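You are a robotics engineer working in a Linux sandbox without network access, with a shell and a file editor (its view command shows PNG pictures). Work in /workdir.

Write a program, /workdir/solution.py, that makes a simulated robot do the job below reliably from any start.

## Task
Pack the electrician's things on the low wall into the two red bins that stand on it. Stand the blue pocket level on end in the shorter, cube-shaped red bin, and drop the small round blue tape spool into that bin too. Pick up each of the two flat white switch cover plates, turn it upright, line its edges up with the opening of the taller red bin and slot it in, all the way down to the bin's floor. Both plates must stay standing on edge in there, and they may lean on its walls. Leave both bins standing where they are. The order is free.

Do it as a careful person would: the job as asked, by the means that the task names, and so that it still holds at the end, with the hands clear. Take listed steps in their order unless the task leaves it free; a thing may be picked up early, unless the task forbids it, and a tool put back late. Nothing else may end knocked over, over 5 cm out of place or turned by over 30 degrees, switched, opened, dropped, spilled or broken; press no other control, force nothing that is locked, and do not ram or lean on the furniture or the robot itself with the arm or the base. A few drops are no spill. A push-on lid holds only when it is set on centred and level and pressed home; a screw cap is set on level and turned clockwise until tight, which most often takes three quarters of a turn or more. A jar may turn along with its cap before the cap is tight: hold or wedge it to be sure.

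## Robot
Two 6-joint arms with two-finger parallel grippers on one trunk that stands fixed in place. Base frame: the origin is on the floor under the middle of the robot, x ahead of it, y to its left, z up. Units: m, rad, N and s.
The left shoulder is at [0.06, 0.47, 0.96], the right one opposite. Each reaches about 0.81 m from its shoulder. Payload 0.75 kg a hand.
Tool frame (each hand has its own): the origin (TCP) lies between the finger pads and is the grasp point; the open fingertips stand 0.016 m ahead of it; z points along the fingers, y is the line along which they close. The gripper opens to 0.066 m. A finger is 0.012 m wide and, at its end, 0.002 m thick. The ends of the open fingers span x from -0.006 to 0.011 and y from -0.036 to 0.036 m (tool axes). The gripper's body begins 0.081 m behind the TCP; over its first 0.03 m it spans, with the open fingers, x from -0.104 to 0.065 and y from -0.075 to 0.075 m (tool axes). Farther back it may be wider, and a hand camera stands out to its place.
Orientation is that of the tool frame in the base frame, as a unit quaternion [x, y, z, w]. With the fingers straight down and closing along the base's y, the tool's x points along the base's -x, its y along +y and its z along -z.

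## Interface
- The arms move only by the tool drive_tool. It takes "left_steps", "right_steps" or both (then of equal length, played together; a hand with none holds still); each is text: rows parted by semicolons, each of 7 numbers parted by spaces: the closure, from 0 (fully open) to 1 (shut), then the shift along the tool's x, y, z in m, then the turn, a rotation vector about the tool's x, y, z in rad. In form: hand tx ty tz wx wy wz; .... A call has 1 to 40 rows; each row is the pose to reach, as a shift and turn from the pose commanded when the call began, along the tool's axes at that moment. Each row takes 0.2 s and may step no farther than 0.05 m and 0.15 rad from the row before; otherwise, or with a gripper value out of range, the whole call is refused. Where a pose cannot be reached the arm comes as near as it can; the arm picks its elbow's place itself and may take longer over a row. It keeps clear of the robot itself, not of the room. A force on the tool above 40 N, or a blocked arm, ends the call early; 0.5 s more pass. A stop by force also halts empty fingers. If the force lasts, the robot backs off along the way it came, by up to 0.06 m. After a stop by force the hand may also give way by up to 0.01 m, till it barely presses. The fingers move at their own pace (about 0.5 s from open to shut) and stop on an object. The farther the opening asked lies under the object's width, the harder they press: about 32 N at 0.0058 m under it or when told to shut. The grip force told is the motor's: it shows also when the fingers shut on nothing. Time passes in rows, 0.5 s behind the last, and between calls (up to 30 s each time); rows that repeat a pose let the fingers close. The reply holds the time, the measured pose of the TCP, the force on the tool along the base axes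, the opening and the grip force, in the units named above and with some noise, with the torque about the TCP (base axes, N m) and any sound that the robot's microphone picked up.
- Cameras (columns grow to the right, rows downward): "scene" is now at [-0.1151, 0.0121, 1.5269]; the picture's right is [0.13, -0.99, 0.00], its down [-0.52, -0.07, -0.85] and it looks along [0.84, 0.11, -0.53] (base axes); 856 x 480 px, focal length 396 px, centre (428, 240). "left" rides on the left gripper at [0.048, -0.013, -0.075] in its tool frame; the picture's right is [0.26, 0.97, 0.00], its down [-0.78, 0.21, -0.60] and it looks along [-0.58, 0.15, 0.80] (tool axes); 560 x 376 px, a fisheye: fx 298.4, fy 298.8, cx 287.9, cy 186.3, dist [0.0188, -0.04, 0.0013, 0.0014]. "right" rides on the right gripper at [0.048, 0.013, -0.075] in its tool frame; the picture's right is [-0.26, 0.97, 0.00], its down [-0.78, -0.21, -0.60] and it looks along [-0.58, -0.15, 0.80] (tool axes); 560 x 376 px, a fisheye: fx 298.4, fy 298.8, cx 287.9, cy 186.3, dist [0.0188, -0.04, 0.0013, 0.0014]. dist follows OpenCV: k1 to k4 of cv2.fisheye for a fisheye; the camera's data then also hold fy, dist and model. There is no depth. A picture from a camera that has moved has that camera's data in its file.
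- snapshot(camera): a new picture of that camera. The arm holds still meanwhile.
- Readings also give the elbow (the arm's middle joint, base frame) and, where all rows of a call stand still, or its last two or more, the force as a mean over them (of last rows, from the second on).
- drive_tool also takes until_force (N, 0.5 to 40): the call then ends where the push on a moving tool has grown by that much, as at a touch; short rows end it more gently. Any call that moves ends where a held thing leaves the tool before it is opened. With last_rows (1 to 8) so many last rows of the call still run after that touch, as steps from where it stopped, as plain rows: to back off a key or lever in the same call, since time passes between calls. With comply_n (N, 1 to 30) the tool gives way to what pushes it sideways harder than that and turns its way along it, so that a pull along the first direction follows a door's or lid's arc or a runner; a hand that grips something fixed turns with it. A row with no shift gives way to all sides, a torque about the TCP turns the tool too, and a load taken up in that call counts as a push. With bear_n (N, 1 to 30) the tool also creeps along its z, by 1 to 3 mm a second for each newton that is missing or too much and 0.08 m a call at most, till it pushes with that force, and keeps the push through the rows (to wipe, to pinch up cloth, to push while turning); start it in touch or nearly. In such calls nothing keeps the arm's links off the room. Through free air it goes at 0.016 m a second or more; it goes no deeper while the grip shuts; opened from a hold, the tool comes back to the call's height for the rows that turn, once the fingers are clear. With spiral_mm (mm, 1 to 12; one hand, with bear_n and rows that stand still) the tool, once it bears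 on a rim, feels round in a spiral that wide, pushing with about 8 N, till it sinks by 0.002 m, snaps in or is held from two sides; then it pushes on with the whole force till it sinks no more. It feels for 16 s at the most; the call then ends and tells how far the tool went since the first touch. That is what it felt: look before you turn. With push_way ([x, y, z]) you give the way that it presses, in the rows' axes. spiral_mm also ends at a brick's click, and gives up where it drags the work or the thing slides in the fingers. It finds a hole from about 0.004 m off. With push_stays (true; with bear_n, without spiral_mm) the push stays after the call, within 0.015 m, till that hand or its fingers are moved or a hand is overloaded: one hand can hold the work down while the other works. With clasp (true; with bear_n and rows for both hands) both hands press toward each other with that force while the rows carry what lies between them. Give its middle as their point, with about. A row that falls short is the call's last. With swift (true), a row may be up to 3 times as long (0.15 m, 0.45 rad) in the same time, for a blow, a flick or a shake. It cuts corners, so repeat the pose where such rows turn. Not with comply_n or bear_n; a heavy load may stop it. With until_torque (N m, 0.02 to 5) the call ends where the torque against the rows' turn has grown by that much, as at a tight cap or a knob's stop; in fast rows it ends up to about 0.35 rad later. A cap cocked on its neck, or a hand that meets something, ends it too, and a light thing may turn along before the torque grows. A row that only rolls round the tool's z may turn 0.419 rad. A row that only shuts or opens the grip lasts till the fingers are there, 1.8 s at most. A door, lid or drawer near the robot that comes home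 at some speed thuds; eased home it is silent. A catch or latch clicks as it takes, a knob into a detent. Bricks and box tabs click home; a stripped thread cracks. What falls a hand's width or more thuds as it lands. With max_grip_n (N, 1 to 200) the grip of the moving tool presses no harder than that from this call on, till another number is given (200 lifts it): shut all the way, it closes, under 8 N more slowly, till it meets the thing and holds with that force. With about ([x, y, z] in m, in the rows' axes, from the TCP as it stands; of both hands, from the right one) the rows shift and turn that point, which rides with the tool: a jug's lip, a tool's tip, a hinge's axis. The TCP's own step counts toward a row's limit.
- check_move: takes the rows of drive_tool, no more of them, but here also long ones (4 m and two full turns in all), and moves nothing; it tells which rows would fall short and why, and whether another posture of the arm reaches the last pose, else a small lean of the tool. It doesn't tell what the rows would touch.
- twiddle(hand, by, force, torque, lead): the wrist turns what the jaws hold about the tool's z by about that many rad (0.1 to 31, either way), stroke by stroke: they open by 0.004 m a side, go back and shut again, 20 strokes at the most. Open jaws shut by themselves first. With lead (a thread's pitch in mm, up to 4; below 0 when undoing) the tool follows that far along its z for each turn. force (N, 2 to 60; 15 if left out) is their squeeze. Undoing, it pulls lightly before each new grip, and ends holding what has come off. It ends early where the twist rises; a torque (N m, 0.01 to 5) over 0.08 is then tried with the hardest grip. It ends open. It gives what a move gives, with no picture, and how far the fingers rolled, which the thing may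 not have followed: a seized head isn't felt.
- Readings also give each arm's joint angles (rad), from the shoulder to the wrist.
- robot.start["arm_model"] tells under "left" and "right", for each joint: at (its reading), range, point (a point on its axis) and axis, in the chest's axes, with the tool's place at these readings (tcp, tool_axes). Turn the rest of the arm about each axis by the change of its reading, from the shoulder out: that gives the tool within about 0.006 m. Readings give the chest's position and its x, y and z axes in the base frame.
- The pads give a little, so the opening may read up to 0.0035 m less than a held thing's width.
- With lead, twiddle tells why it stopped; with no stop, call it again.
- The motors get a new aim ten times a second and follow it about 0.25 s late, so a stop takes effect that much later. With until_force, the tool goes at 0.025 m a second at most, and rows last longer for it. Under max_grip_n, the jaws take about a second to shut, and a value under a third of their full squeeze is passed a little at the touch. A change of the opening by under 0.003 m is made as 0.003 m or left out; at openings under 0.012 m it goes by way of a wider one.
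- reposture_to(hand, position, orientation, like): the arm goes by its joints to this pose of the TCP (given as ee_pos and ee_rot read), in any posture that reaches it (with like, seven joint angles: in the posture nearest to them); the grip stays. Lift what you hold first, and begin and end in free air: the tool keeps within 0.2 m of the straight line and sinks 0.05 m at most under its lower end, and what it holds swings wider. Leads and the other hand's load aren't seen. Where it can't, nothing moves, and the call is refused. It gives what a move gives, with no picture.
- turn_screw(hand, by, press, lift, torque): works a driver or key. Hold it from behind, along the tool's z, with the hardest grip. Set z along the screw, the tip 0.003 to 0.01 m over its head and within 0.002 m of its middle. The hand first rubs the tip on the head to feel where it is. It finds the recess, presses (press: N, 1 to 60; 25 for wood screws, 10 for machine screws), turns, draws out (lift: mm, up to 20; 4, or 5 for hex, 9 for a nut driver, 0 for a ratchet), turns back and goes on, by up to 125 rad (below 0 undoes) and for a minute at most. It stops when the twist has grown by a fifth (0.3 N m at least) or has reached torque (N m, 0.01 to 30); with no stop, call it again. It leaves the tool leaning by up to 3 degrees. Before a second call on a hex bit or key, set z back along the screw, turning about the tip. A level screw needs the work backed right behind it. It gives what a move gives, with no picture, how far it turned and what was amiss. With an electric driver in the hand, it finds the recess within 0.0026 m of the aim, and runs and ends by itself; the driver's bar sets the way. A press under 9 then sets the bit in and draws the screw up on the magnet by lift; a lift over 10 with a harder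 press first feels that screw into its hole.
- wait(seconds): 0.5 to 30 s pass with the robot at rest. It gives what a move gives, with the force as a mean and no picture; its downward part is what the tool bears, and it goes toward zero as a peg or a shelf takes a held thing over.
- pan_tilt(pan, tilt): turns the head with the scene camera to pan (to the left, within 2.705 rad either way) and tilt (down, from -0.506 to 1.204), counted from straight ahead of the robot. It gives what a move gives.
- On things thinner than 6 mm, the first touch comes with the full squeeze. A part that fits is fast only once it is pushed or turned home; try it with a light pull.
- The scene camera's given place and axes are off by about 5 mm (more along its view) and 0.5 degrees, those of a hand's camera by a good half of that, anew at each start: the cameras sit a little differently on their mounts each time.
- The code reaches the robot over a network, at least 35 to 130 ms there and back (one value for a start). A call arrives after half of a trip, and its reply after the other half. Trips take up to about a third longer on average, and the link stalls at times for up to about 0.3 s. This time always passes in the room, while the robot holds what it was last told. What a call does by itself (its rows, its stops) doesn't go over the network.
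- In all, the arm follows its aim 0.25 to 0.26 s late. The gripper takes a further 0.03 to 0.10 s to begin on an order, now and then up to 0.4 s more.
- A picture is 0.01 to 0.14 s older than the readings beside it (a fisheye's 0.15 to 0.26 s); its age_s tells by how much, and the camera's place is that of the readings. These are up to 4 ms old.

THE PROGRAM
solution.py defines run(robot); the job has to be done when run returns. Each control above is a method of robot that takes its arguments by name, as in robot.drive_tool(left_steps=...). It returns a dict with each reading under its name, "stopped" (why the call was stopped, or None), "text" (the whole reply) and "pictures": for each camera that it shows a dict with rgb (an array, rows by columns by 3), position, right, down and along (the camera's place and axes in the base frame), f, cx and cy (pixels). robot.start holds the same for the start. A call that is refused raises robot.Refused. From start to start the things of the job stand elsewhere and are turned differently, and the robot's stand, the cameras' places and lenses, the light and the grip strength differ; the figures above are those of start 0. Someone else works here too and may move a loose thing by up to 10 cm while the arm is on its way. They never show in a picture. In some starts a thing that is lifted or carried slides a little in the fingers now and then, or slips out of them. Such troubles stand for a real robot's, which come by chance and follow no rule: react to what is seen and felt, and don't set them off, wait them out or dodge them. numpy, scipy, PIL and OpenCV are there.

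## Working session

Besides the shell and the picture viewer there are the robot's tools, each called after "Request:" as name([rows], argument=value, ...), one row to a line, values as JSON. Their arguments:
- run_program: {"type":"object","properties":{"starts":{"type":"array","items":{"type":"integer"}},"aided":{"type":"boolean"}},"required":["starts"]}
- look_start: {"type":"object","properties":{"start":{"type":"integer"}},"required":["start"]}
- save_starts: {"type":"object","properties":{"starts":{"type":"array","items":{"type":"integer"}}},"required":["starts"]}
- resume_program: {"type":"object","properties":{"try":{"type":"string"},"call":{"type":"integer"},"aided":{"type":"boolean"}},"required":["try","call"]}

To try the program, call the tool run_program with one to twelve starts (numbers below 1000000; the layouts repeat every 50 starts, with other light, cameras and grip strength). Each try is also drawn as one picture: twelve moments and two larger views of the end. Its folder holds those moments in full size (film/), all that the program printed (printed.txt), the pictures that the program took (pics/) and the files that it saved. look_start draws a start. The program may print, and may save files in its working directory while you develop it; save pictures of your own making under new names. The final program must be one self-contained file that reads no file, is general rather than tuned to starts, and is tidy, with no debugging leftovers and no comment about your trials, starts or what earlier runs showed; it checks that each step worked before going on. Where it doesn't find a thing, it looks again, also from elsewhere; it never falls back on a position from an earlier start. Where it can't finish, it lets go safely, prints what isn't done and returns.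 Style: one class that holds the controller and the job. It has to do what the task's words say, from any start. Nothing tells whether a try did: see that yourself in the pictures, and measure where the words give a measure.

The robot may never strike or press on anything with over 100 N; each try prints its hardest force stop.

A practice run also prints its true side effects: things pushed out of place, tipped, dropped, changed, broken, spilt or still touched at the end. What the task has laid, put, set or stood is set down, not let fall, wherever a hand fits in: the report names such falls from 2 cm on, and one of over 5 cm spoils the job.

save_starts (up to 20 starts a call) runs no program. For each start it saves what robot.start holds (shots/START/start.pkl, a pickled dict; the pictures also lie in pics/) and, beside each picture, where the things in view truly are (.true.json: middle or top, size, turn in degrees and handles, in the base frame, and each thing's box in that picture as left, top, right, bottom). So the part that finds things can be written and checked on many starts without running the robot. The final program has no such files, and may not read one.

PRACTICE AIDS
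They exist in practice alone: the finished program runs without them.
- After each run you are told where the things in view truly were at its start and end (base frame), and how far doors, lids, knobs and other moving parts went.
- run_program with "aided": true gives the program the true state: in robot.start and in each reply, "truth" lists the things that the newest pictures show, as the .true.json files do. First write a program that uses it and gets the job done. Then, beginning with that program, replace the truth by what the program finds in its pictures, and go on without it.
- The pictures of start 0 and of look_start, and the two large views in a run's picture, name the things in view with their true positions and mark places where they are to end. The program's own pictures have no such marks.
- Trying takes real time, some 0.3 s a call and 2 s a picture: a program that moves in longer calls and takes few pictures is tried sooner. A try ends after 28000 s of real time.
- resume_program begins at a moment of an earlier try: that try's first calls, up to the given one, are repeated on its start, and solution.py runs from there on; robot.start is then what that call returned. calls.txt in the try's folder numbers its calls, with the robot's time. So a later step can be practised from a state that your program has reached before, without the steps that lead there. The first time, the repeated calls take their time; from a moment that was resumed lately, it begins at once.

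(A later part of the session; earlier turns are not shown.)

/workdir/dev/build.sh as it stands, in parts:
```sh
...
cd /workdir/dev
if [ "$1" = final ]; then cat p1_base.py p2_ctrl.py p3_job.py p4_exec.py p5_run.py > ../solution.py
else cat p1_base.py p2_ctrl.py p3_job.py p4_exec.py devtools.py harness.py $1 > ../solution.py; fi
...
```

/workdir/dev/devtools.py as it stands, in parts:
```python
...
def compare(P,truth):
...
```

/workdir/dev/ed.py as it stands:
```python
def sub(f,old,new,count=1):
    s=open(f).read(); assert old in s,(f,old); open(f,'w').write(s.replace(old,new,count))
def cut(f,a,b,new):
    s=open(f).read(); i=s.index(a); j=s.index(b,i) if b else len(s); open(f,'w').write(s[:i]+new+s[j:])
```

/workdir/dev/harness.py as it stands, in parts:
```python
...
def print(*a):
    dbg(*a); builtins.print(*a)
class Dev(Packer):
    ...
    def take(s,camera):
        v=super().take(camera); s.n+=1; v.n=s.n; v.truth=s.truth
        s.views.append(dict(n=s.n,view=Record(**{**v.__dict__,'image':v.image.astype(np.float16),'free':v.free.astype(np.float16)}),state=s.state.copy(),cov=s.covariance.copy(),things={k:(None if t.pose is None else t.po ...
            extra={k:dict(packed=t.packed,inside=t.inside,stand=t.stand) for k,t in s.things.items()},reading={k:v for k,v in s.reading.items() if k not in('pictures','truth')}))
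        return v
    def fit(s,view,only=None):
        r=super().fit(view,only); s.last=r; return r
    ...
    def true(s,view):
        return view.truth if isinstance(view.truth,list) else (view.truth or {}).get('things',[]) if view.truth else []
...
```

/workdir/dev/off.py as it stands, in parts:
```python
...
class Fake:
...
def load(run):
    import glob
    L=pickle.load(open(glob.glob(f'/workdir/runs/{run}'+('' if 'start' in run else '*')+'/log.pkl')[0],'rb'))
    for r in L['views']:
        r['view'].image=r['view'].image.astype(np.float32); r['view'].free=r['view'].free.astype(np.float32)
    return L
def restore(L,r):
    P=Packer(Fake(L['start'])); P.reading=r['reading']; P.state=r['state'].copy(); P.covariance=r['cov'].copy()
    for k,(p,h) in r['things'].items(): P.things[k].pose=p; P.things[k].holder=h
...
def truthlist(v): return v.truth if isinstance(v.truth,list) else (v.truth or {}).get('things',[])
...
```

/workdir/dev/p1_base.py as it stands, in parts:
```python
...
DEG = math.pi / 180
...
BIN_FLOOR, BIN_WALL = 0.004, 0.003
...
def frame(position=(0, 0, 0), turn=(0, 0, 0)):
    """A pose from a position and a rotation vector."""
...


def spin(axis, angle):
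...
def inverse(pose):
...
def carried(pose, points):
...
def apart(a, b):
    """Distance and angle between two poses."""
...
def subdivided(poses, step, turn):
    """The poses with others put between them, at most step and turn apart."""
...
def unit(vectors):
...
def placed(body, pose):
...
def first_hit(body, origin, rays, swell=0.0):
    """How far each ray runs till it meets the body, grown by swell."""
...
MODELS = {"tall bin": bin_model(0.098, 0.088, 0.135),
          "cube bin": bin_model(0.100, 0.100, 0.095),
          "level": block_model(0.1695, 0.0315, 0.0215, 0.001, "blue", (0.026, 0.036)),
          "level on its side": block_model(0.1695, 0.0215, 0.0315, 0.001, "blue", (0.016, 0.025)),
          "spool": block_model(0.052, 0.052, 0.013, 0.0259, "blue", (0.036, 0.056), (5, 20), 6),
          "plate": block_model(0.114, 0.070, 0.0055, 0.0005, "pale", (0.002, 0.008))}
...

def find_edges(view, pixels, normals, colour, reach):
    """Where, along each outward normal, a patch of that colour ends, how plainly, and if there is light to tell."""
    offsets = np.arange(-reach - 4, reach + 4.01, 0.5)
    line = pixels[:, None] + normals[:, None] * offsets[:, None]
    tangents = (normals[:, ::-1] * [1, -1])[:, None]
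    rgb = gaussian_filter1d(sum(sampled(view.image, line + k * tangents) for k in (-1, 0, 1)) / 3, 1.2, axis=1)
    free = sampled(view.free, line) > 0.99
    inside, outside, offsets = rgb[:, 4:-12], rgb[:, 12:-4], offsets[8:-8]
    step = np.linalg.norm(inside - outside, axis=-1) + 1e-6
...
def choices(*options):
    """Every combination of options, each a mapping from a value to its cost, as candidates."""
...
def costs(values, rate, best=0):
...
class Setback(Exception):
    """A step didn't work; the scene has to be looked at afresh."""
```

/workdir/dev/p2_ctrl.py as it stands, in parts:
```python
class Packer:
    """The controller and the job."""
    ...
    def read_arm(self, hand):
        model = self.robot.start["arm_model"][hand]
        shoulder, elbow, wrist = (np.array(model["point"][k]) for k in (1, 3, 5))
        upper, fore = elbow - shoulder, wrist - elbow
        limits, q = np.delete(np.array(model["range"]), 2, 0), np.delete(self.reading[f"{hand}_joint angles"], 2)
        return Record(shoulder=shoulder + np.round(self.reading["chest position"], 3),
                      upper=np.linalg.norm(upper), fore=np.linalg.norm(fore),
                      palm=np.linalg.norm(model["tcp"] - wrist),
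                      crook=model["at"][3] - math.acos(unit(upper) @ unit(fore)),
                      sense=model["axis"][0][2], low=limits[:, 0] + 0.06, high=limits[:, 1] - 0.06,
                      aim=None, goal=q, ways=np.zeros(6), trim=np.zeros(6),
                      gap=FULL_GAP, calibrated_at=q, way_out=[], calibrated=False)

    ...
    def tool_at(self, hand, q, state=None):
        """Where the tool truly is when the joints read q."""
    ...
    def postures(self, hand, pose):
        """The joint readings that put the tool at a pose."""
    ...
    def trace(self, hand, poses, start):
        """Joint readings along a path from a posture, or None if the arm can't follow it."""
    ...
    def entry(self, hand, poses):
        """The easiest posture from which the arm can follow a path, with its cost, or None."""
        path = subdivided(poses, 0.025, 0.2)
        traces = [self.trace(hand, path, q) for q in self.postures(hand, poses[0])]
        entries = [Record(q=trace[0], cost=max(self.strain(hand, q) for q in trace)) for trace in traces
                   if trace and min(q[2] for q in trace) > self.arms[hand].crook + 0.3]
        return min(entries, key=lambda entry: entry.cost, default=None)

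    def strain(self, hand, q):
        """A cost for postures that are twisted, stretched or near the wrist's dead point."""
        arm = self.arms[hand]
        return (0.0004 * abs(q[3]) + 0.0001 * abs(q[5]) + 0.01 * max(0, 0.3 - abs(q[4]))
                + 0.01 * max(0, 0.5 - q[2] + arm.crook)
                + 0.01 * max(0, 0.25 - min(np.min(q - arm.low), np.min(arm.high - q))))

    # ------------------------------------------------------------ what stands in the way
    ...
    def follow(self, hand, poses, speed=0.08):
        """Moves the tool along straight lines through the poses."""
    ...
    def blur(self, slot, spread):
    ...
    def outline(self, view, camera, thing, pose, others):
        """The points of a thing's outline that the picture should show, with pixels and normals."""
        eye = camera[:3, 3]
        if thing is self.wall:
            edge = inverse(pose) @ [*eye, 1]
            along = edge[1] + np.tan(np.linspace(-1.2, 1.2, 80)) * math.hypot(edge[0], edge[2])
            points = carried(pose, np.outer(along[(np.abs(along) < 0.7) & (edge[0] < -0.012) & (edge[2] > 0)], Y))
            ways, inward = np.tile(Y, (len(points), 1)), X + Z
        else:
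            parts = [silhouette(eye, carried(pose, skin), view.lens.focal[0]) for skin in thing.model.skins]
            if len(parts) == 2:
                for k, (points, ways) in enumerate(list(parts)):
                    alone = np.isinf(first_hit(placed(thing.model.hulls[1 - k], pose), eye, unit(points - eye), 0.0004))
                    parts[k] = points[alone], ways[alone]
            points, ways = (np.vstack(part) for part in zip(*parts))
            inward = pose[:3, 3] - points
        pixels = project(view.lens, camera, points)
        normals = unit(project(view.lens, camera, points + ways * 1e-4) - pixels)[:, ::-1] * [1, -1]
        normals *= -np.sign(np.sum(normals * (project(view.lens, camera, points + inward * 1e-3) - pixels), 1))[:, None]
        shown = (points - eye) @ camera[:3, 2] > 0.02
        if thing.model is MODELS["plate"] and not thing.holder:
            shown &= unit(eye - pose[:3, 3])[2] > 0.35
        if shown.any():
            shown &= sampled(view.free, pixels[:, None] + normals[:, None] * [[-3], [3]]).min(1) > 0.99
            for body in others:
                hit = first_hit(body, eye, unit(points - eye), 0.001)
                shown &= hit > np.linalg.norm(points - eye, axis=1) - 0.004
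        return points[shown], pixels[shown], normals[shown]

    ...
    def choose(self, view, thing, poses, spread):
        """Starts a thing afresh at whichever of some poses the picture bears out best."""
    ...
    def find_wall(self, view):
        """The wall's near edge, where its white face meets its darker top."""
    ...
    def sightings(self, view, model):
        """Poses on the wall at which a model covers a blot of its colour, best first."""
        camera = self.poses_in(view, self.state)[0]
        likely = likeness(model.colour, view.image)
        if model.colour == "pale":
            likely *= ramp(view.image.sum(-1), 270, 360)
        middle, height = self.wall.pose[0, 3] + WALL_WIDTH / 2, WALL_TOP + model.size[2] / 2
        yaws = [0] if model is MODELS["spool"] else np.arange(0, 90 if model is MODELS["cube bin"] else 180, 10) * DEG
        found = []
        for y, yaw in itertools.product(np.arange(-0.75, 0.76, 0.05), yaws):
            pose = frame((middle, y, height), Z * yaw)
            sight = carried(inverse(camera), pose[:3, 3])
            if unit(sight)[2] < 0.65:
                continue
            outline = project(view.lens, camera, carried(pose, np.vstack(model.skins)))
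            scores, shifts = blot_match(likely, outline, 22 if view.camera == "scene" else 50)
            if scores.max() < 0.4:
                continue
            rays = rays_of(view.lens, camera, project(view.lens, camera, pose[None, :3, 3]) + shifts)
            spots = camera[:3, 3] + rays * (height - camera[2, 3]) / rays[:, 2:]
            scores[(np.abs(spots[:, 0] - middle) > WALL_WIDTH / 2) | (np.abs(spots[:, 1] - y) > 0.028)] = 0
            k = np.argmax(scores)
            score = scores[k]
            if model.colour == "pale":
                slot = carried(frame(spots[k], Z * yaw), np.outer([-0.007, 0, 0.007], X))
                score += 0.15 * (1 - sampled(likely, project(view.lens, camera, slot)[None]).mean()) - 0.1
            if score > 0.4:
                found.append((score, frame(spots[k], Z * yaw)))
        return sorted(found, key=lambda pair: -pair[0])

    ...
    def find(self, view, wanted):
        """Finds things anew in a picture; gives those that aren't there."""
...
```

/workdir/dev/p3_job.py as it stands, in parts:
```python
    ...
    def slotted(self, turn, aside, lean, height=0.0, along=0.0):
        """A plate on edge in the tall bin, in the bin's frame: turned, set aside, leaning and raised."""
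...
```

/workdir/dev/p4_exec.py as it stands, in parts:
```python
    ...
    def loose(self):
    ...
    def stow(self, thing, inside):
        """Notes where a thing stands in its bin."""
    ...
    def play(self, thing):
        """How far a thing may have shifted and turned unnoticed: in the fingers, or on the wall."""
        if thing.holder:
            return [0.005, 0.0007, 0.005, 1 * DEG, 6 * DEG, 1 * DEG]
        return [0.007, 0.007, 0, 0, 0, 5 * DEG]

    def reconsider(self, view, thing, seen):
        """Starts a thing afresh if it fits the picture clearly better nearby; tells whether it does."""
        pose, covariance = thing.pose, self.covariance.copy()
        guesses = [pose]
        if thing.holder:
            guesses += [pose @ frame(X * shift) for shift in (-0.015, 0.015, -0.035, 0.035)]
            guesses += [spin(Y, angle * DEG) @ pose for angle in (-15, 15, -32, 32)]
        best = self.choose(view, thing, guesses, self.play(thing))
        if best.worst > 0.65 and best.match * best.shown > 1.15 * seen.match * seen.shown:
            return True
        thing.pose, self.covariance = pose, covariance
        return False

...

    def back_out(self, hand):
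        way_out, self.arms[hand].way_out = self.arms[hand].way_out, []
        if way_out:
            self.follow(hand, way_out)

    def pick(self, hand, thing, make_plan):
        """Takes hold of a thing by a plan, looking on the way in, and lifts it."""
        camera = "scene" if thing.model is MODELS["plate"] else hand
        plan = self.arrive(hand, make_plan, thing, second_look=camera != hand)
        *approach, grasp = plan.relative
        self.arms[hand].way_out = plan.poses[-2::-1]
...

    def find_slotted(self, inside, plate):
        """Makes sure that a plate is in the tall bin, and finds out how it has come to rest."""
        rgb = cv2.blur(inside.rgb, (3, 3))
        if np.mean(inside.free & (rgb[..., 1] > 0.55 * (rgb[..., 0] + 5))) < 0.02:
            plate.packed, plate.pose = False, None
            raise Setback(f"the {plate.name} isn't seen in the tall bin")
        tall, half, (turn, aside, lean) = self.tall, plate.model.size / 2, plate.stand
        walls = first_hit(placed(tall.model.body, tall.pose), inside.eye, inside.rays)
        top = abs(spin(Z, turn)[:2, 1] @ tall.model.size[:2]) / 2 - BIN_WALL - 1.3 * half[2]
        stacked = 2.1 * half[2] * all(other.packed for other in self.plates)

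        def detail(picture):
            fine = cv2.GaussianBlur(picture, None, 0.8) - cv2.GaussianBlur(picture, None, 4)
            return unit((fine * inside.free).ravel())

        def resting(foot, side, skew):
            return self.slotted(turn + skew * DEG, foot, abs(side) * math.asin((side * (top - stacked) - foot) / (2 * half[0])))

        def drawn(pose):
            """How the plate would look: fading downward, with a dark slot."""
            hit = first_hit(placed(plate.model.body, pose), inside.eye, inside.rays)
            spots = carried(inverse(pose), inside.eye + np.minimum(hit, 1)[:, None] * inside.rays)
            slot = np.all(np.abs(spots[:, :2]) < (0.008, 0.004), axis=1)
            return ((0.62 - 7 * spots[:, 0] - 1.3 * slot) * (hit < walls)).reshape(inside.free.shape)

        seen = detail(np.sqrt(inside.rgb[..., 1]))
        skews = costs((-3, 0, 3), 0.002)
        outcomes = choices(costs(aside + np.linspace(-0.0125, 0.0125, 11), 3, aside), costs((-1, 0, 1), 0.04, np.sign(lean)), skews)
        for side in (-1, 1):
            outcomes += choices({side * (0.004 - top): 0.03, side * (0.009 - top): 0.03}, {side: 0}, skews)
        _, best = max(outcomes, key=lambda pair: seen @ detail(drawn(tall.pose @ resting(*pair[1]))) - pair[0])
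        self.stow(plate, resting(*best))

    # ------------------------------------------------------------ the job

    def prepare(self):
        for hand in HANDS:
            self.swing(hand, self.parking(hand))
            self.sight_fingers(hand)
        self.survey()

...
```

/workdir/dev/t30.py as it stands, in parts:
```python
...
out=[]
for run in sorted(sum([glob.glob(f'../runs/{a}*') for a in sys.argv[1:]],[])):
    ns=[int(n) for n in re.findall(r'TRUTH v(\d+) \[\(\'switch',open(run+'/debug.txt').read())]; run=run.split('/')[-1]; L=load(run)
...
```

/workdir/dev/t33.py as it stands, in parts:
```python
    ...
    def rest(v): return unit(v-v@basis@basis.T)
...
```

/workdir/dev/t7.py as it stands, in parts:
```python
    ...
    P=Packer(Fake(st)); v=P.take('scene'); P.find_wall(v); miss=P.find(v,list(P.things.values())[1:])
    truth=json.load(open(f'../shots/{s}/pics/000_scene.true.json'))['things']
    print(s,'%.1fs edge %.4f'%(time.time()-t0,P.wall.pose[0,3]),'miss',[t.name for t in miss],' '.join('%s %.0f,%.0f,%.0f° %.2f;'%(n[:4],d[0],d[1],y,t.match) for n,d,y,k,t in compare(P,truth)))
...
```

```bash
cd /workdir/dev; cp p*.py bak/; python3 - <<'E'
from ed import *
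cut('p4_exec.py','    def find_slotted(self','    # ------------------------------------------------------------ the job','''    def find_slotted(self, inside, plate):
        """Makes sure that a plate is in the tall bin, and finds out how it has come to rest.

        Its likely poses are drawn and compared with what the picture shows beyond the plate before it.
        """
        tall, half, (turn, aside, lean) = self.tall, plate.model.size / 2, plate.stand
        earlier = [other.inside for other in self.plates if other.packed and other is not plate]
        walls = first_hit(placed(tall.model.body, tall.pose), inside.eye, inside.rays)
        top = abs(spin(Z, turn)[:2, 1] @ tall.model.size[:2]) / 2 - BIN_WALL - 1.3 * half[2]

        def detail(picture):
            picture = picture.reshape(inside.free.shape)
            return ((cv2.GaussianBlur(picture, None, 0.8) - cv2.GaussianBlur(picture, None, 4)) * inside.free).ravel()

        def drawn(poses):
            """How plates would look: fading downward, with a dark slot, and with a light or a dark top edge."""
            pictures, nearest = np.zeros((2, len(walls))), walls
            for pose in poses:
                hit = first_hit(placed(plate.model.body, tall.pose @ pose), inside.eye, inside.rays)
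                spots = carried(inverse(tall.pose @ pose), inside.eye + np.minimum(hit, 1)[:, None] * inside.rays)
                slot = np.all(np.abs(spots[:, :2]) < (0.008, 0.004), axis=1)
                shades = 1 - np.outer((0, 0.7), spots[:, 0] < 0.0001 - half[0])
                pictures = np.where(hit < nearest, (0.62 - 7 * spots[:, 0] - 1.3 * slot) * shades, pictures)
                nearest = np.minimum(nearest, hit)
            return np.array([detail(picture) for picture in pictures])

        def resting(foot, side, skew, layer):
            tilt = abs(side) * math.asin((side * (top - 2.1 * half[2] * layer) - foot) / (2 * half[0]))
            return self.slotted(turn + skew * DEG, foot, tilt)

        known = drawn(earlier)
        explain = np.linalg.pinv(known)

        def novel(details):
            return unit(details - details @ explain @ known)

        seen = novel(detail(np.sqrt(inside.rgb[..., 1])))
        ways = costs((-3, 0, 3), 0.002), costs(range(len(earlier) + 1), 0)
        outcomes = choices(costs(aside + np.linspace(-0.015, 0.015, 13), 3, aside), costs((-1, 0, 1), 0.04, np.sign(lean)), *ways)
        for side in (-1, 1):
            outcomes += choices({side * (0.004 - top): 0.03, side * (0.009 - top): 0.03}, {side: 0}, *ways)
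        poses = [(cost, resting(*choice)) for cost, choice in outcomes]
        score, best = max(((np.max(novel(drawn([*earlier, pose])) @ seen) - cost, pose) for cost, pose in poses
                           if all(apart(pose, other)[0] > 0.004 for other in earlier)), key=lambda pair: pair[0])
        rgb = cv2.blur(inside.rgb, (3, 3))
        if score < 0.11 or np.mean(inside.free & (rgb[..., 1] > 0.55 * (rgb[..., 0] + 5))) < 0.02:
            plate.packed, plate.pose = False, None
            raise Setback(f"the {plate.name} isn't seen in the tall bin")
        self.stow(plate, best)

''')
sub('p4_exec.py','''        guesses = [pose]
        if thing.holder:
            guesses += [pose @ frame(X * shift) for shift in (-0.015, 0.015, -0.035, 0.035)]
            guesses += [spin(Y, angle * DEG) @ pose for angle in (-15, 15, -32, 32)]
        best = self.choose(view, thing, guesses, self.play(thing))
''','''        if thing.holder:
            guesses = [pose @ frame(X * shift) for shift in (-0.015, 0.015, -0.035, 0.035)]
            guesses += [spin(Y, angle * DEG) @ pose for angle in (-15, 15, -32, 32)]
        else:
            guesses = [frame(0.015 * way) @ pose for way in (X, -X, Y, -Y)]
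        best = self.choose(view, thing, [pose, *guesses], self.play(thing))
''')
sub('p4_exec.py','''    def back_out(self, hand):
        way_out, self.arms[hand].way_out = self.arms[hand].way_out, []
        if way_out:
            self.follow(hand, way_out)
''','''    def back_out(self, hand):
        """Leaves a tight place by the way noted for it; if that is out of reach, upward from the shoulder."""
        arm = self.arms[hand]
        way_out, arm.way_out = arm.way_out, []
        if not way_out:
            return
        if not self.trace(hand, subdivided([self.tool_at(hand, arm.goal), *way_out], 0.016, 0.1), arm.goal):
            way_out = [self.tool_at(hand, arm.goal - [0, lift, 0, 0, 0, 0]) for lift in (0.04, 0.08, 0.12)]
        self.follow(hand, way_out)
''')
sub('p2_ctrl.py','low=limits[:, 0] + 0.06, high=limits[:, 1] - 0.06','low=limits[:, 0] + 0.02, high=limits[:, 1] - 0.02')
sub('p2_ctrl.py','''        path = subdivided(poses, 0.025, 0.2)
        traces = [self.trace(hand, path, q) for q in self.postures(hand, poses[0])]
        entries = [Record(q=trace[0], cost=max(self.strain(hand, q) for q in trace)) for trace in traces
                   if trace and min(q[2] for q in trace) > self.arms[hand].crook + 0.3]
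''','''        arm, path = self.arms[hand], subdivided(poses, 0.025, 0.2)
        traces = [self.trace(hand, path, q) for q in self.postures(hand, poses[0])]
        entries = [Record(q=trace[0], cost=max(self.strain(hand, q) for q in trace)) for trace in traces
                   if trace and all(q[2] > arm.crook + 0.3 and self.leeway(hand, q) > 0.05 for q in trace)]
''')
sub('p2_ctrl.py','''    def strain(self, hand, q):
        """A cost for postures that are twisted, stretched or near the wrist's dead point."""
        arm = self.arms[hand]
        return (0.0004 * abs(q[3]) + 0.0001 * abs(q[5]) + 0.01 * max(0, 0.3 - abs(q[4]))
                + 0.01 * max(0, 0.5 - q[2] + arm.crook)
                + 0.01 * max(0, 0.25 - min(np.min(q - arm.low), np.min(arm.high - q))))
''','''    def leeway(self, hand, q):
        """How far the joints are from the ends of their ranges."""
        return min(np.min(q - self.arms[hand].low), np.min(self.arms[hand].high - q))

    def strain(self, hand, q):
        """A cost for postures that are twisted, stretched or near the wrist's dead point."""
        return (0.0004 * abs(q[3]) + 0.0001 * abs(q[5]) + 0.01 * max(0, 0.3 - abs(q[4]))
                + 0.01 * max(0, 0.5 - q[2] + self.arms[hand].crook) + 0.01 * max(0, 0.29 - self.leeway(hand, q)))
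''')
sub('p1_base.py','''def find_edges(''','''def skins_in(view, model):
    """The solids that make up a thing's outline; from the head, only the spool's upper flange shows blue."""
    if model is MODELS["spool"] and view.camera == "scene":
        return [np.maximum(model.skins[0], [-1, -1, model.size[2] / 2 - 0.002])]
    return model.skins


def find_edges(''')
sub('p2_ctrl.py','for skin in thing.model.skins]','for skin in skins_in(view, thing.model)]')
sub('p2_ctrl.py','carried(pose, np.vstack(model.skins))','carried(pose, np.vstack(skins_in(view, model)))')
E
./build.sh x4.py; python3 t29.py 020 021 022 | cut -c1-120; ls ../shots | tr '\n' ' '; grep -l "shots" t*.py; cat t13.py
```

```text
1959 ../solution.py
start1 42 0.2s est [ 0. 23. -8.] lean 14 true [ 0. 24. -7.]
start1 63 0.5s est [-1. 19. -8.] lean 13 true [ 0. 24. -7.] [-4. 18. -7.]
start3 61 0.1s est [  0. -22.  -8.] lean 15 true [ -0. -22.  -7.]
start3 74 0.4s est [  1. -13. -10.] lean 19 true [ -0. -22.  -7.] [  4. -12.  -8.]
start10 64 0.1s est [ 0.  8. -6.] lean 0 true [-5.  8. -6.]
start10 89 0.4s est [ -0.  -4. -17.] lean 35 true [ -4.  -5. -15.] [ -3.   2. -15.]
start11 58 0.2s est [ 0. 20. -9.] lean 18 true [ 0. 19. -8.]
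start11 83 0.5s est [  0.  13. -10.] lean 19 true [ 1. 21. -8.] [-2. 13. -8.]
start13 48 0.1s est [  1.  19. -10.] lean 19 true [ 3. 18. -9.]
start13 69 0.4s est [  0.  13. -10.] lean 19 true [ 2. 20. -8.] [-0. 14. -8.]
start2 46 0.1s est [ 0. 22. -9.] lean 15 true [-1. 22. -7.]
start2 67 0.5s est [-1. 15. -9.] lean 17 true [-1. 22. -8.] [-2. 16. -8.]
0 1 10 11 12 13 14 15 16 17 18 19 2 20 21 22 23 24 25 26 27 28 29 3 4 5 6 7 8 9 t10.py
t11.py
t13.py
t6.py
t7.py
t9.py
exec(open('off.py').read())
import os
def layout(s):
    st=pickle.load(open(f'../shots/{s}/start.pkl','rb')); P=Packer(Fake(st)); T={}
    for c in ('scene','left','right'):
        for k in json.load(open(f'../shots/{s}/pics/000_{c}.true.json'))['things']:
            if 'yaw' in k and 'centre' in k: T[(k['name'],round(k['centre'][1],3))]=k
    P.put(P.wall,frame((.512,0,WALL_TOP)),[0]*6)
    for n,t in P.things.items():
        if n=='wall': continue
        c=sorted([k for (m,_),k in T.items() if m==TRUE_NAME[n]],key=lambda k:-k['centre'][1])
        if n=='second plate': c=c[1:]
        if c: k=c[0]; t.pose=frame((*k['centre'][:2],WALL_TOP+t.model.size[2]/2),Z*k['yaw']*DEG)
    if P.cube.pose is None:
        keys=[k for (m,_),k in T.items() if m=='key bunch']; y=keys[0]['centre'][1]-.137 if keys else max(.42,P.level.pose[1,3]+.15)
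        P.cube.pose=frame((.57,y,WALL_TOP+.0475),Z*s*.3)
    if P.tall.pose is None: P.tall.pose=frame((.57,-.14,WALL_TOP+.0675))
    P.fence_off(); return P
if __name__=='__main__':
  for s in map(int,sys.argv[2:]):
    P=layout(s); print('== start',s,'rel yaw %.0f'%(wrapped(heading_of(P.tall.pose[:3,0])-heading_of(P.toward('right',P.tall.pose)),math.pi)/DEG))
    if 'l' in sys.argv[1]:
        t0=time.time(); p=P.plan_level('left'); t1=time.time()
        if not p: print('  NO LEVEL'); continue
        g=inverse(p.hold); st=P.plan_standing('left',g)
        print('  level %.1fs up %.3f tilt %.0f cam %+.1f cl %.3f q'%(t1-t0,-carried(p.hold,FINGERTIP)[0],math.degrees(math.asin(p.hold[0,2])),p.hold[0,0],p.clearance),p.q,'stand cl %.3f'%st.clearance,st.q)
        P.level.pose=P.cube.pose@st.path[-1]; P.level.packed=True
        t0=time.time(); p=P.plan_spool('left',P.spool.pose)
        if not p:
            p=P.plan_spool('right',P.spool.pose); print('  RELAY',p and (p.clearance,p.q)); continue
        P.spool.pose=inverse(p.hold); P.spool.holder='left'; d=P.plan_drop('left')
        print('  spool %.1fs tilt %.0f cl %.3f'%(time.time()-t0,math.degrees(math.acos(-p.hold[2,2]*.99999)),p.clearance),p.q,'drop',d and ('%.3f'%d.clearance,d.path[-1][:3,3]*1e3,round(math.degrees(math.acos(-d.poses[-1][2,2]*.99999))),d.q))
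    if 'p' in sys.argv[1]:
      for pl in P.plates:
        t0=time.time(); holds=[(a*.00002,P.plate_hold(a)) for a in (0,15,30,45,60,75)]
        p=P.plan_slotting('right',pl,holds); t1=time.time()
        print('  slot %.1fs D %.3f'%(t1-t0,np.linalg.norm((P.tall.pose[:3,3]-P.arms['right'].shoulder)[:2])),p and 'skew %.0f aside %.0f lean %.0f drop %.0f tip %d cl %.1f'%(wrapped(p.stand[0],math.pi)/DEG,p.stand[1]*1e3*np.sign(p.stand[2]),p.stand[2]/DEG,p.choice[1]*1e3,p.choice[2],p.clearance*1e3),end='')
        if not p: break
        if 's' in sys.argv[1]:
          for n in range(8):
            k=P.plan_pickup('right',pl,pl.pose,p.hold)
            if k: print('    pickup cl %.4f'%k.clearance,k.q); break
            t0=time.time(); d=P.plan_sliding('right',pl,p.hold)
            if not d: print('    NO SLIDE'); break
            print('    slide %.1fs'%(time.time()-t0),pl.pose[:2,3]*1e3,round(heading_of(pl.pose[:3,0])/DEG),'->',d.finish[:2,3]*1e3,round(heading_of(d.finish[:3,0])/DEG),'n',len(d.poses)-1,'sweep %.4f hand %.4f gap %.3f tilt %.0f'%(d.sweep,d.stroke.clearance,d.stroke.gap,math.degrees(math.acos(-d.stroke.hold[2,2]*.99999))))
            pl.pose=d.finish
        turn,aside,lean=p.stand; pl.pose=None
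        rest=np.sign(lean)*math.asin(((.0375 if abs(math.sin(turn))<.1 else .0425)-aside*np.sign(lean))/.114); print('      rest %.0f hold %.0f'%(rest/DEG,heading_of(p.hold[:3,2])/DEG))
        pl.pose=P.tall.pose@P.slotted(turn,aside,rest); pl.packed=TrueTraceback (most recent call last):
  File "/workdir/dev/t29.py", line 14, in <module>
    s=P.peer('right',P.tall); t0=time.time(); P.find_slotted(s,p); T=p.inside; tl=truthlist(v)
                                              ~~~~~~~~~~~~~~^^^^^
  File "<string>", line 1768, in find_slotted
Setback: the first plate isn't seen in the tall bin
```

```bash
cd /workdir/dev; sed -i "s/t0=time.time(); P.find_slotted(s,p); T=p.inside; tl=truthlist(v)/t0=time.time()\n        try: P.find_slotted(s,p)\n        except Setback as e: print(run,n,e); continue\n        T=p.inside; tl=truthlist(v)/" t29.py; python3 t29.py 021_start[5-9] 022 | cut -c1-120; cat t10.py | head -40
```

```text
021_start5 57 the first plate isn't seen in the tall bin
start6 52 0.1s est [ 1. 21. -9.] lean 17 true [ 1. 20. -8.]
start6 80 0.4s est [  1.  12. -10.] lean 20 true [ 2. 19. -8.] [ 3. 13. -8.]
start7 56 0.1s est [-1. 22. -9.] lean 15 true [-2. 22. -8.]
start7 77 0.5s est [-1. 15. -9.] lean 17 true [-2. 21. -8.] [-6. 14. -8.]
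start8 42 0.2s est [ 0. 20. -9.] lean 18 true [-2. 19. -8.]
start8 63 0.5s est [  0.  12. -10.] lean 21 true [-1. 20. -8.] [ 0. 13. -8.]
start9 44 0.2s est [  0.  19. -10.] lean 19 true [-0. 19. -8.]
start9 57 0.5s est [ -1.  12. -10.] lean 20 true [ 0. 19. -8.] [-5. 12. -9.]
start10 39 0.1s est [ 0.  3. -6.] lean 0 true [-0.  2. -6.]
start10 57 0.5s est [ 0. 25. -8.] lean 13 true [-0.  2. -6.] [ 0. 27. -7.]
start11 59 0.1s est [ 1. 21. -9.] lean 17 true [ 6. 23. -7.]
start11 81 0.4s est [  0.   6. -13.] lean 27 true [ 6. 22. -7.] [  2.   7. -10.]
start12 49 0.1s est [-26.   0.  -9.] lean 17 true [-26.   0.  -7.]
start14 41 0.1s est [27. -0. -9.] lean 15 true [27. -0. -7.]
start14 71 0.4s est [ 18.  -0. -10.] lean 19 true [27. -0. -7.] [19.  0. -8.]
start24 49 0.1s est [  1. -21.  -9.] lean 17 true [  5. -21.  -8.]
start24 75 0.5s est [ 2. 31. -7.] lean 7 true [  5. -22.  -8.] [ 6. 31. -6.]
start26 53 0.2s est [-19.   0. -12.] lean 25 true [-18.  -0. -11.]
start26 79 0.5s est [15. -1. -6.] lean 0 true [-18.  -0. -10.] [14. -1. -6.]
start5 37 0.2s est [27. -0. -9.] lean 15 true [26. -1. -7.]
start5 59 0.5s est [-23.   0. -10.] lean 20 true [26. -1. -7.] [-23.   1.  -9.]
start6 40 0.2s est [ 0.  5. -6.] lean 0 true [ 3.  4. -6.]
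start6 62 0.5s est [ 0. 28. -7.] lean 9 true [ 2.  5. -6.] [-0. 29. -6.]
exec(open('off.py').read())
from scipy.optimize import least_squares
from scipy.sparse import lil_matrix
def dark_edges(im,pix,nor,reach):
    off=np.arange(-reach-4,reach+4.01,.5); line=pix[:,None]+nor[:,None]*off[:,None]
    g=gaussian_filter1d(np.log(sampled(im,line).sum(-1)+30),1.2,axis=1)
    lin=gaussian_filter1d(sampled(im,line).sum(-1),1.2,axis=1)
    sc=(g[:,12:-4]-g[:,4:-12]); b=np.argmax(sc*np.exp(-.5*(off[8:-8]/reach)**2),1)
    r=np.arange(len(b)); ar=np.arange(-4,5); pk=np.gradient(lin,axis=1)[r[:,None],b[:,None]+8+ar]
    pk=np.maximum(pk-.4*pk.max(1,keepdims=True),0)+1e-9
    return off[8:-8][b]+pk@ar/2/pk.sum(1),sc[r,b]
def segs(p,side):
    a=np.array([[p[0],p[1],-8],[p[2],p[3],16],[p[4],p[5],16],[p[6],p[7],16],[p[8],p[9],-8]])*1e-3
    a[:,1]=side*(a[:,1]+.033)
    return [(a[0],a[1]),(a[2],a[3]),(a[3],a[4])]
def pts(p):
    P=[];W=[]
    for side in(-1,1):
        for a,b in segs(p,side):
            for t in np.linspace(.12,.88,10): P.append(a+(b-a)*t); W.append(side*(b-a))
    return np.array(P),unit(np.array(W))
V=[]
for s in range(30):
  st=pickle.load(open(f'../shots/{s}/start.pkl','rb'))
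  for h in HANDS:
    p=st['pictures'][h]; told=frame(p['position']); told[:3,:3]=np.array([p[k] for k in('right','down','along')]).T
    T=frame(st[h+'_ee_pos']); T[:3,:3]=Rotation.from_quat(st[h+'_ee_rot']).as_matrix()
    V.append(Record(im=p['rgb'].astype(np.float32),M=inverse(T)@told,lens=Record(focal=np.array([p['f'],p['fy']]),centre=np.array([p['cx'],p['cy']])-.5,dist=p['dist']),e=np.zeros(6),h=h,s=s))
print({(round(v.lens.focal[0],1),) for v in V})
p=np.array([13,12.6,8,2.5,8,0,-2,0,-10,2]);p0=p.copy(); sd=np.array([.003]*3+[.35*DEG]*3)
def geo(v,p,e):
    P,W=pts(p); C=v.M@frame(e[:3],e[3:]); u=project(v.lens,C,P); n=unit(project(v.lens,C,P+W*1e-4)-u)[:,::-1]*[1,-1]
    return u,n
for reach in (25,20,12,8,5,3,3):
    for v in V:
        u,n=geo(v,p,v.e); n=-n if (n[10:20,0]*np.sign(u[40:50,0].mean()-u[10:20,0].mean())).mean()<0 else n
        m,sc=dark_edges(v.im,u,n,reach); v.f=u+n*m[:,None]; v.n=n; v.ok=sc>.25
    def res(x):
        out=[]
        for k,v in enumerate(V):
```

```bash
cd /workdir/dev; cat > t34.py <<'E'
exec(open('off.py').read())
import glob
np.set_printoptions(precision=0,suppress=True,linewidth=200)
def one(P,v,truth,name):
    P.find_wall(v); miss=P.find(v,P.loose())
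    c={n:(d,y) for n,d,y,k,t in compare(P,truth)}; rep=P.fit(v).report
    ref=np.median([d for d,y in c.values()],0)
    print(name,'miss',[t.name[:4] for t in miss],' '.join('%s %.2f(%.0f,%.0f,%.0f°)'%(n[:4],rep[n].worst,*(d-ref)[:2],y) for n,(d,y) in c.items()),flush=True)
for a in sys.argv[1:]:
    if a[0]=='s':
        for s in range(*map(int,a[1:].split('-'))):
            st=pickle.load(open(f'../shots/{s}/start.pkl','rb')); P=Packer(Fake(st))
            P.order=lambda c,**k: st
            one(P,P.take('scene'),json.load(open(f'../shots/{s}/pics/000_scene.true.json'))['things'],s)
    else:
        for run in sorted(glob.glob(f'../runs/{a}*')):
            run=run.split('/')[-1]; L=load(run); r=[r for r in L['views'] if r['n']==3][0]; P=restore(L,r); v=r['view']; P.angles=v.joints
            one(P,v,truthlist(v),run)
E
(OMP_NUM_THREADS=1 python3 t34.py s0-30 > /tmp/o1 & OMP_NUM_THREADS=1 python3 t34.py 021 022 > /tmp/o2; wait); cat /tmp/o1 /tmp/o2
```

```text
0 miss ['tall'] leve 0.85(1,3,-0°) spoo 0.86(2,1,0°) firs 0.97(-1,-1,-0°) seco 0.16(-22,-5,-0°)
1 miss ['tall'] leve 0.94(-0,0,1°) spoo 0.94(0,-1,0°) firs 0.81(3,0,1°) seco 0.95(-4,-0,-0°)
2 miss ['tall', 'seco'] cube 0.93(-1,-2,0°) leve 0.85(-0,-0,-0°) spoo 0.88(0,0,0°) firs 0.83(4,0,-0°)
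3 miss [] tall 0.86(-1,-1,2°) cube 0.75(0,0,0°) leve 0.84(2,0,0°) spoo 0.84(2,-0,0°) firs 0.86(-0,0,-0°) seco 0.90(-0,-1,0°)
4 miss ['tall', 'cube', 'leve', 'spoo', 'seco'] firs 0.86(0,0,-0°)
5 miss ['tall'] leve 0.76(0,2,1°) spoo 0.85(2,1,0°) firs 0.93(-0,-3,2°) seco 0.73(-1,-1,0°)
6 miss [] leve 0.77(-0,0,0°) spoo 0.86(1,1,0°) firs 0.95(-2,-1,0°) seco 0.61(0,-0,-0°)
7 miss ['seco'] tall 0.75(-4,2,-6°) leve 0.71(1,-2,0°) spoo 0.81(2,-2,0°) firs 0.89(-1,4,0°)
8 miss [] tall 0.58(1,0,7°) cube 0.72(-4,1,0°) leve 0.82(1,2,-0°) spoo 0.91(3,-0,0°) firs 0.94(-1,-7,0°) seco 0.80(-1,-4,1°)
9 miss [] tall 0.96(-4,6,9°) leve 0.79(0,1,0°) spoo 0.80(1,0,0°) firs 0.85(4,-2,0°) seco 0.62(-2,-1,-1°)
10 miss ['leve', 'seco'] tall 0.04(-39,1,-4°) spoo 0.86(0,0,0°) firs 0.80(1,-6,0°)
11 miss ['seco'] tall 0.90(-2,-1,0°) leve 1.00(-1,2,1°) spoo 0.94(2,1,0°) firs 0.58(1,-2,-0°)
12 miss [] tall 0.97(-0,0,0°) leve 0.82(0,-0,1°) spoo 0.85(2,1,0°) firs 0.81(-1,-4,0°) seco 0.58(0,0,0°)
13 miss ['seco'] tall 0.96(-5,8,-85°) cube 0.90(-2,0,-1°) leve 0.81(0,0,0°) spoo 0.92(1,-2,0°) firs 0.86(4,-3,0°)
14 miss [] tall 0.62(-8,3,-16°) cube 0.95(-0,4,-0°) leve 0.90(1,0,-0°) spoo 0.87(2,-0,0°) firs 0.96(-2,-4,-1°) seco 0.75(0,-2,2°)
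15 miss [] tall 0.98(2,-2,88°) leve 0.92(-2,10,0°) spoo 0.96(1,7,0°) firs 0.88(0,0,-1°) seco 0.94(-5,-0,-0°)
16 miss ['tall'] leve 0.86(-0,-1,0°) spoo 0.87(0,-1,0°) firs 0.90(-3,1,-0°) seco 0.70(3,2,1°)
17 miss ['tall', 'leve', 'seco'] spoo 0.87(1,0,0°) firs 0.94(-1,-0,1°)
18 miss ['leve', 'seco'] tall 0.94(-5,-1,-87°) spoo 0.84(3,4,0°) firs 0.89(0,0,0°)
19 miss ['tall', 'seco'] leve 0.99(-4,0,3°) spoo 0.89(0,0,0°) firs 0.89(2,-3,-0°)
20 miss ['seco'] tall 0.91(-2,-0,-2°) leve 0.80(-1,2,0°) spoo 0.90(1,0,0°) firs 0.74(2,-3,-1°)
21 miss ['tall', 'seco'] cube 0.81(-2,1,-0°) leve 0.68(-1,1,0°) spoo 0.88(1,-1,0°) firs 0.91(3,-3,-0°)
22 miss ['tall'] leve 0.80(-0,-1,1°) spoo 0.83(0,-1,0°) firs 0.88(-2,2,1°) seco 0.89(3,1,3°)
23 miss [] tall 0.74(-4,-3,-5°) leve 0.83(0,1,0°) spoo 0.79(0,0,0°) firs 0.72(-2,-3,-0°) seco 0.75(4,0,-0°)
24 miss ['tall', 'seco'] leve 0.75(-2,1,-0°) spoo 0.90(0,0,0°) firs 0.98(3,-4,0°)
25 miss ['tall'] leve 0.93(-1,-1,0°) spoo 0.95(1,1,0°) firs 0.81(-4,-2,-0°) seco 0.76(3,3,-0°)
26 miss ['seco'] tall 0.86(-2,6,-88°) cube 0.73(-1,3,4°) leve 0.90(2,0,1°) spoo 0.87(4,-0,0°) firs 0.96(0,-2,1°)
27 miss [] tall 0.85(0,0,-1°) leve 0.80(-1,3,2°) spoo 0.95(3,2,0°) firs 0.84(-1,-5,0°) seco 0.57(1,-2,1°)
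28 miss ['cube'] tall 0.73(0,0,-2°) leve 0.85(1,-1,2°) spoo 0.88(2,-1,0°) firs 0.84(-2,1,0°) seco 0.60(-4,4,0°)
29 miss ['seco'] tall 0.06(-21,26,-3°) leve 0.85(-0,-2,-0°) spoo 0.86(0,-2,0°) firs 0.78(5,2,-0°)
021_start10 miss [] cube 0.77(0,4,-0°) leve 0.78(1,2,1°) spoo 0.85(2,0,0°) firs 0.93(-2,-3,0°) seco 0.61(-1,-2,-0°)
021_start11 miss [] cube 0.92(-2,2,0°) leve 0.90(0,1,1°) spoo 0.90(2,0,0°) firs 0.82(-2,-8,0°) seco 0.59(0,-4,-0°)
021_start12 miss [] cube 0.79(-1,-1,1°) leve 0.80(0,-1,0°) spoo 0.83(2,0,0°) firs 0.95(-1,1,0°) seco 0.58(0,0,-0°)
021_start13 miss [] cube 0.86(-1,3,-0°) leve 0.85(0,2,1°) spoo 0.97(2,0,0°) firs 0.83(-2,-6,-0°) seco 0.57(0,-3,0°)
021_start2 miss [] cube 0.95(-0,1,0°) leve 0.84(1,0,-0°) spoo 0.92(2,0,0°) firs 0.91(0,-1,0°) seco 0.58(-0,-1,-0°)
021_start5 miss [] cube 0.91(0,2,-0°) leve 0.76(0,1,1°) spoo 0.84(2,0,0°) firs 0.97(-1,-2,0°) seco 0.76(-1,-1,0°)
021_start6 miss [] cube 0.94(-1,0,-0°) leve 0.78(0,0,0°) spoo 0.85(2,1,0°) firs 0.96(-2,-0,-0°) seco 0.57(1,-1,-1°)
021_start7 miss [] cube 0.76(-1,-0,1°) leve 0.85(0,-0,-0°) spoo 0.83(2,0,0°) firs 0.98(-1,3,-0°) seco 0.55(1,1,-1°)
021_start8 miss [] cube 0.81(0,2,-1°) leve 0.79(1,1,-0°) spoo 0.93(3,0,0°) firs 0.96(-1,-6,-0°) seco 0.86(-1,-3,0°)
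021_start9 miss [] cube 0.96(0,4,0°) leve 0.79(1,2,0°) spoo 0.81(3,0,0°) firs 0.79(-0,-0,0°) seco 0.61(-1,-1,0°)
022_start10 miss [] cube 0.77(0,4,-0°) leve 0.84(1,2,0°) spoo 0.88(3,0,0°) firs 0.94(-2,-3,0°) seco 0.63(-1,-2,-0°)
022_start11 miss [] cube 0.92(-2,2,-0°) leve 0.90(0,1,1°) spoo 0.94(2,0,0°) firs 0.84(-2,-7,-0°) seco 0.73(2,-4,0°)
022_start12 miss [] cube 0.81(-1,-2,1°) leve 0.85(1,-0,0°) spoo 0.83(3,0,0°) firs 0.93(-0,1,-0°) seco 0.54(0,0,1°)
022_start14 miss [] cube 0.95(0,2,-0°) leve 0.88(1,0,0°) spoo 0.88(2,-0,0°) firs 0.86(-2,0,-0°) seco 0.85(-1,-1,-0°)
022_start24 miss [] cube 0.83(-4,1,2°) leve 0.74(0,1,0°) spoo 0.91(3,0,0°) firs 0.91(-2,-6,-0°) seco 0.69(1,-4,0°)
022_start26 miss [] cube 0.59(0,3,1°) leve 0.90(2,0,1°) spoo 0.86(3,0,0°) firs 0.95(-0,-2,-1°) seco 0.90(-1,-4,-0°)
022_start5 miss [] cube 0.93(0,2,-0°) leve 0.77(1,1,1°) spoo 0.87(2,0,0°) firs 0.95(-1,-2,1°) seco 0.82(-1,-1,1°)
022_start6 miss [] cube 0.94(-0,0,0°) leve 0.73(1,0,0°) spoo 0.85(3,0,0°) firs 0.95(0,-2,-0°) seco 0.56(-1,-2,-0°)
```

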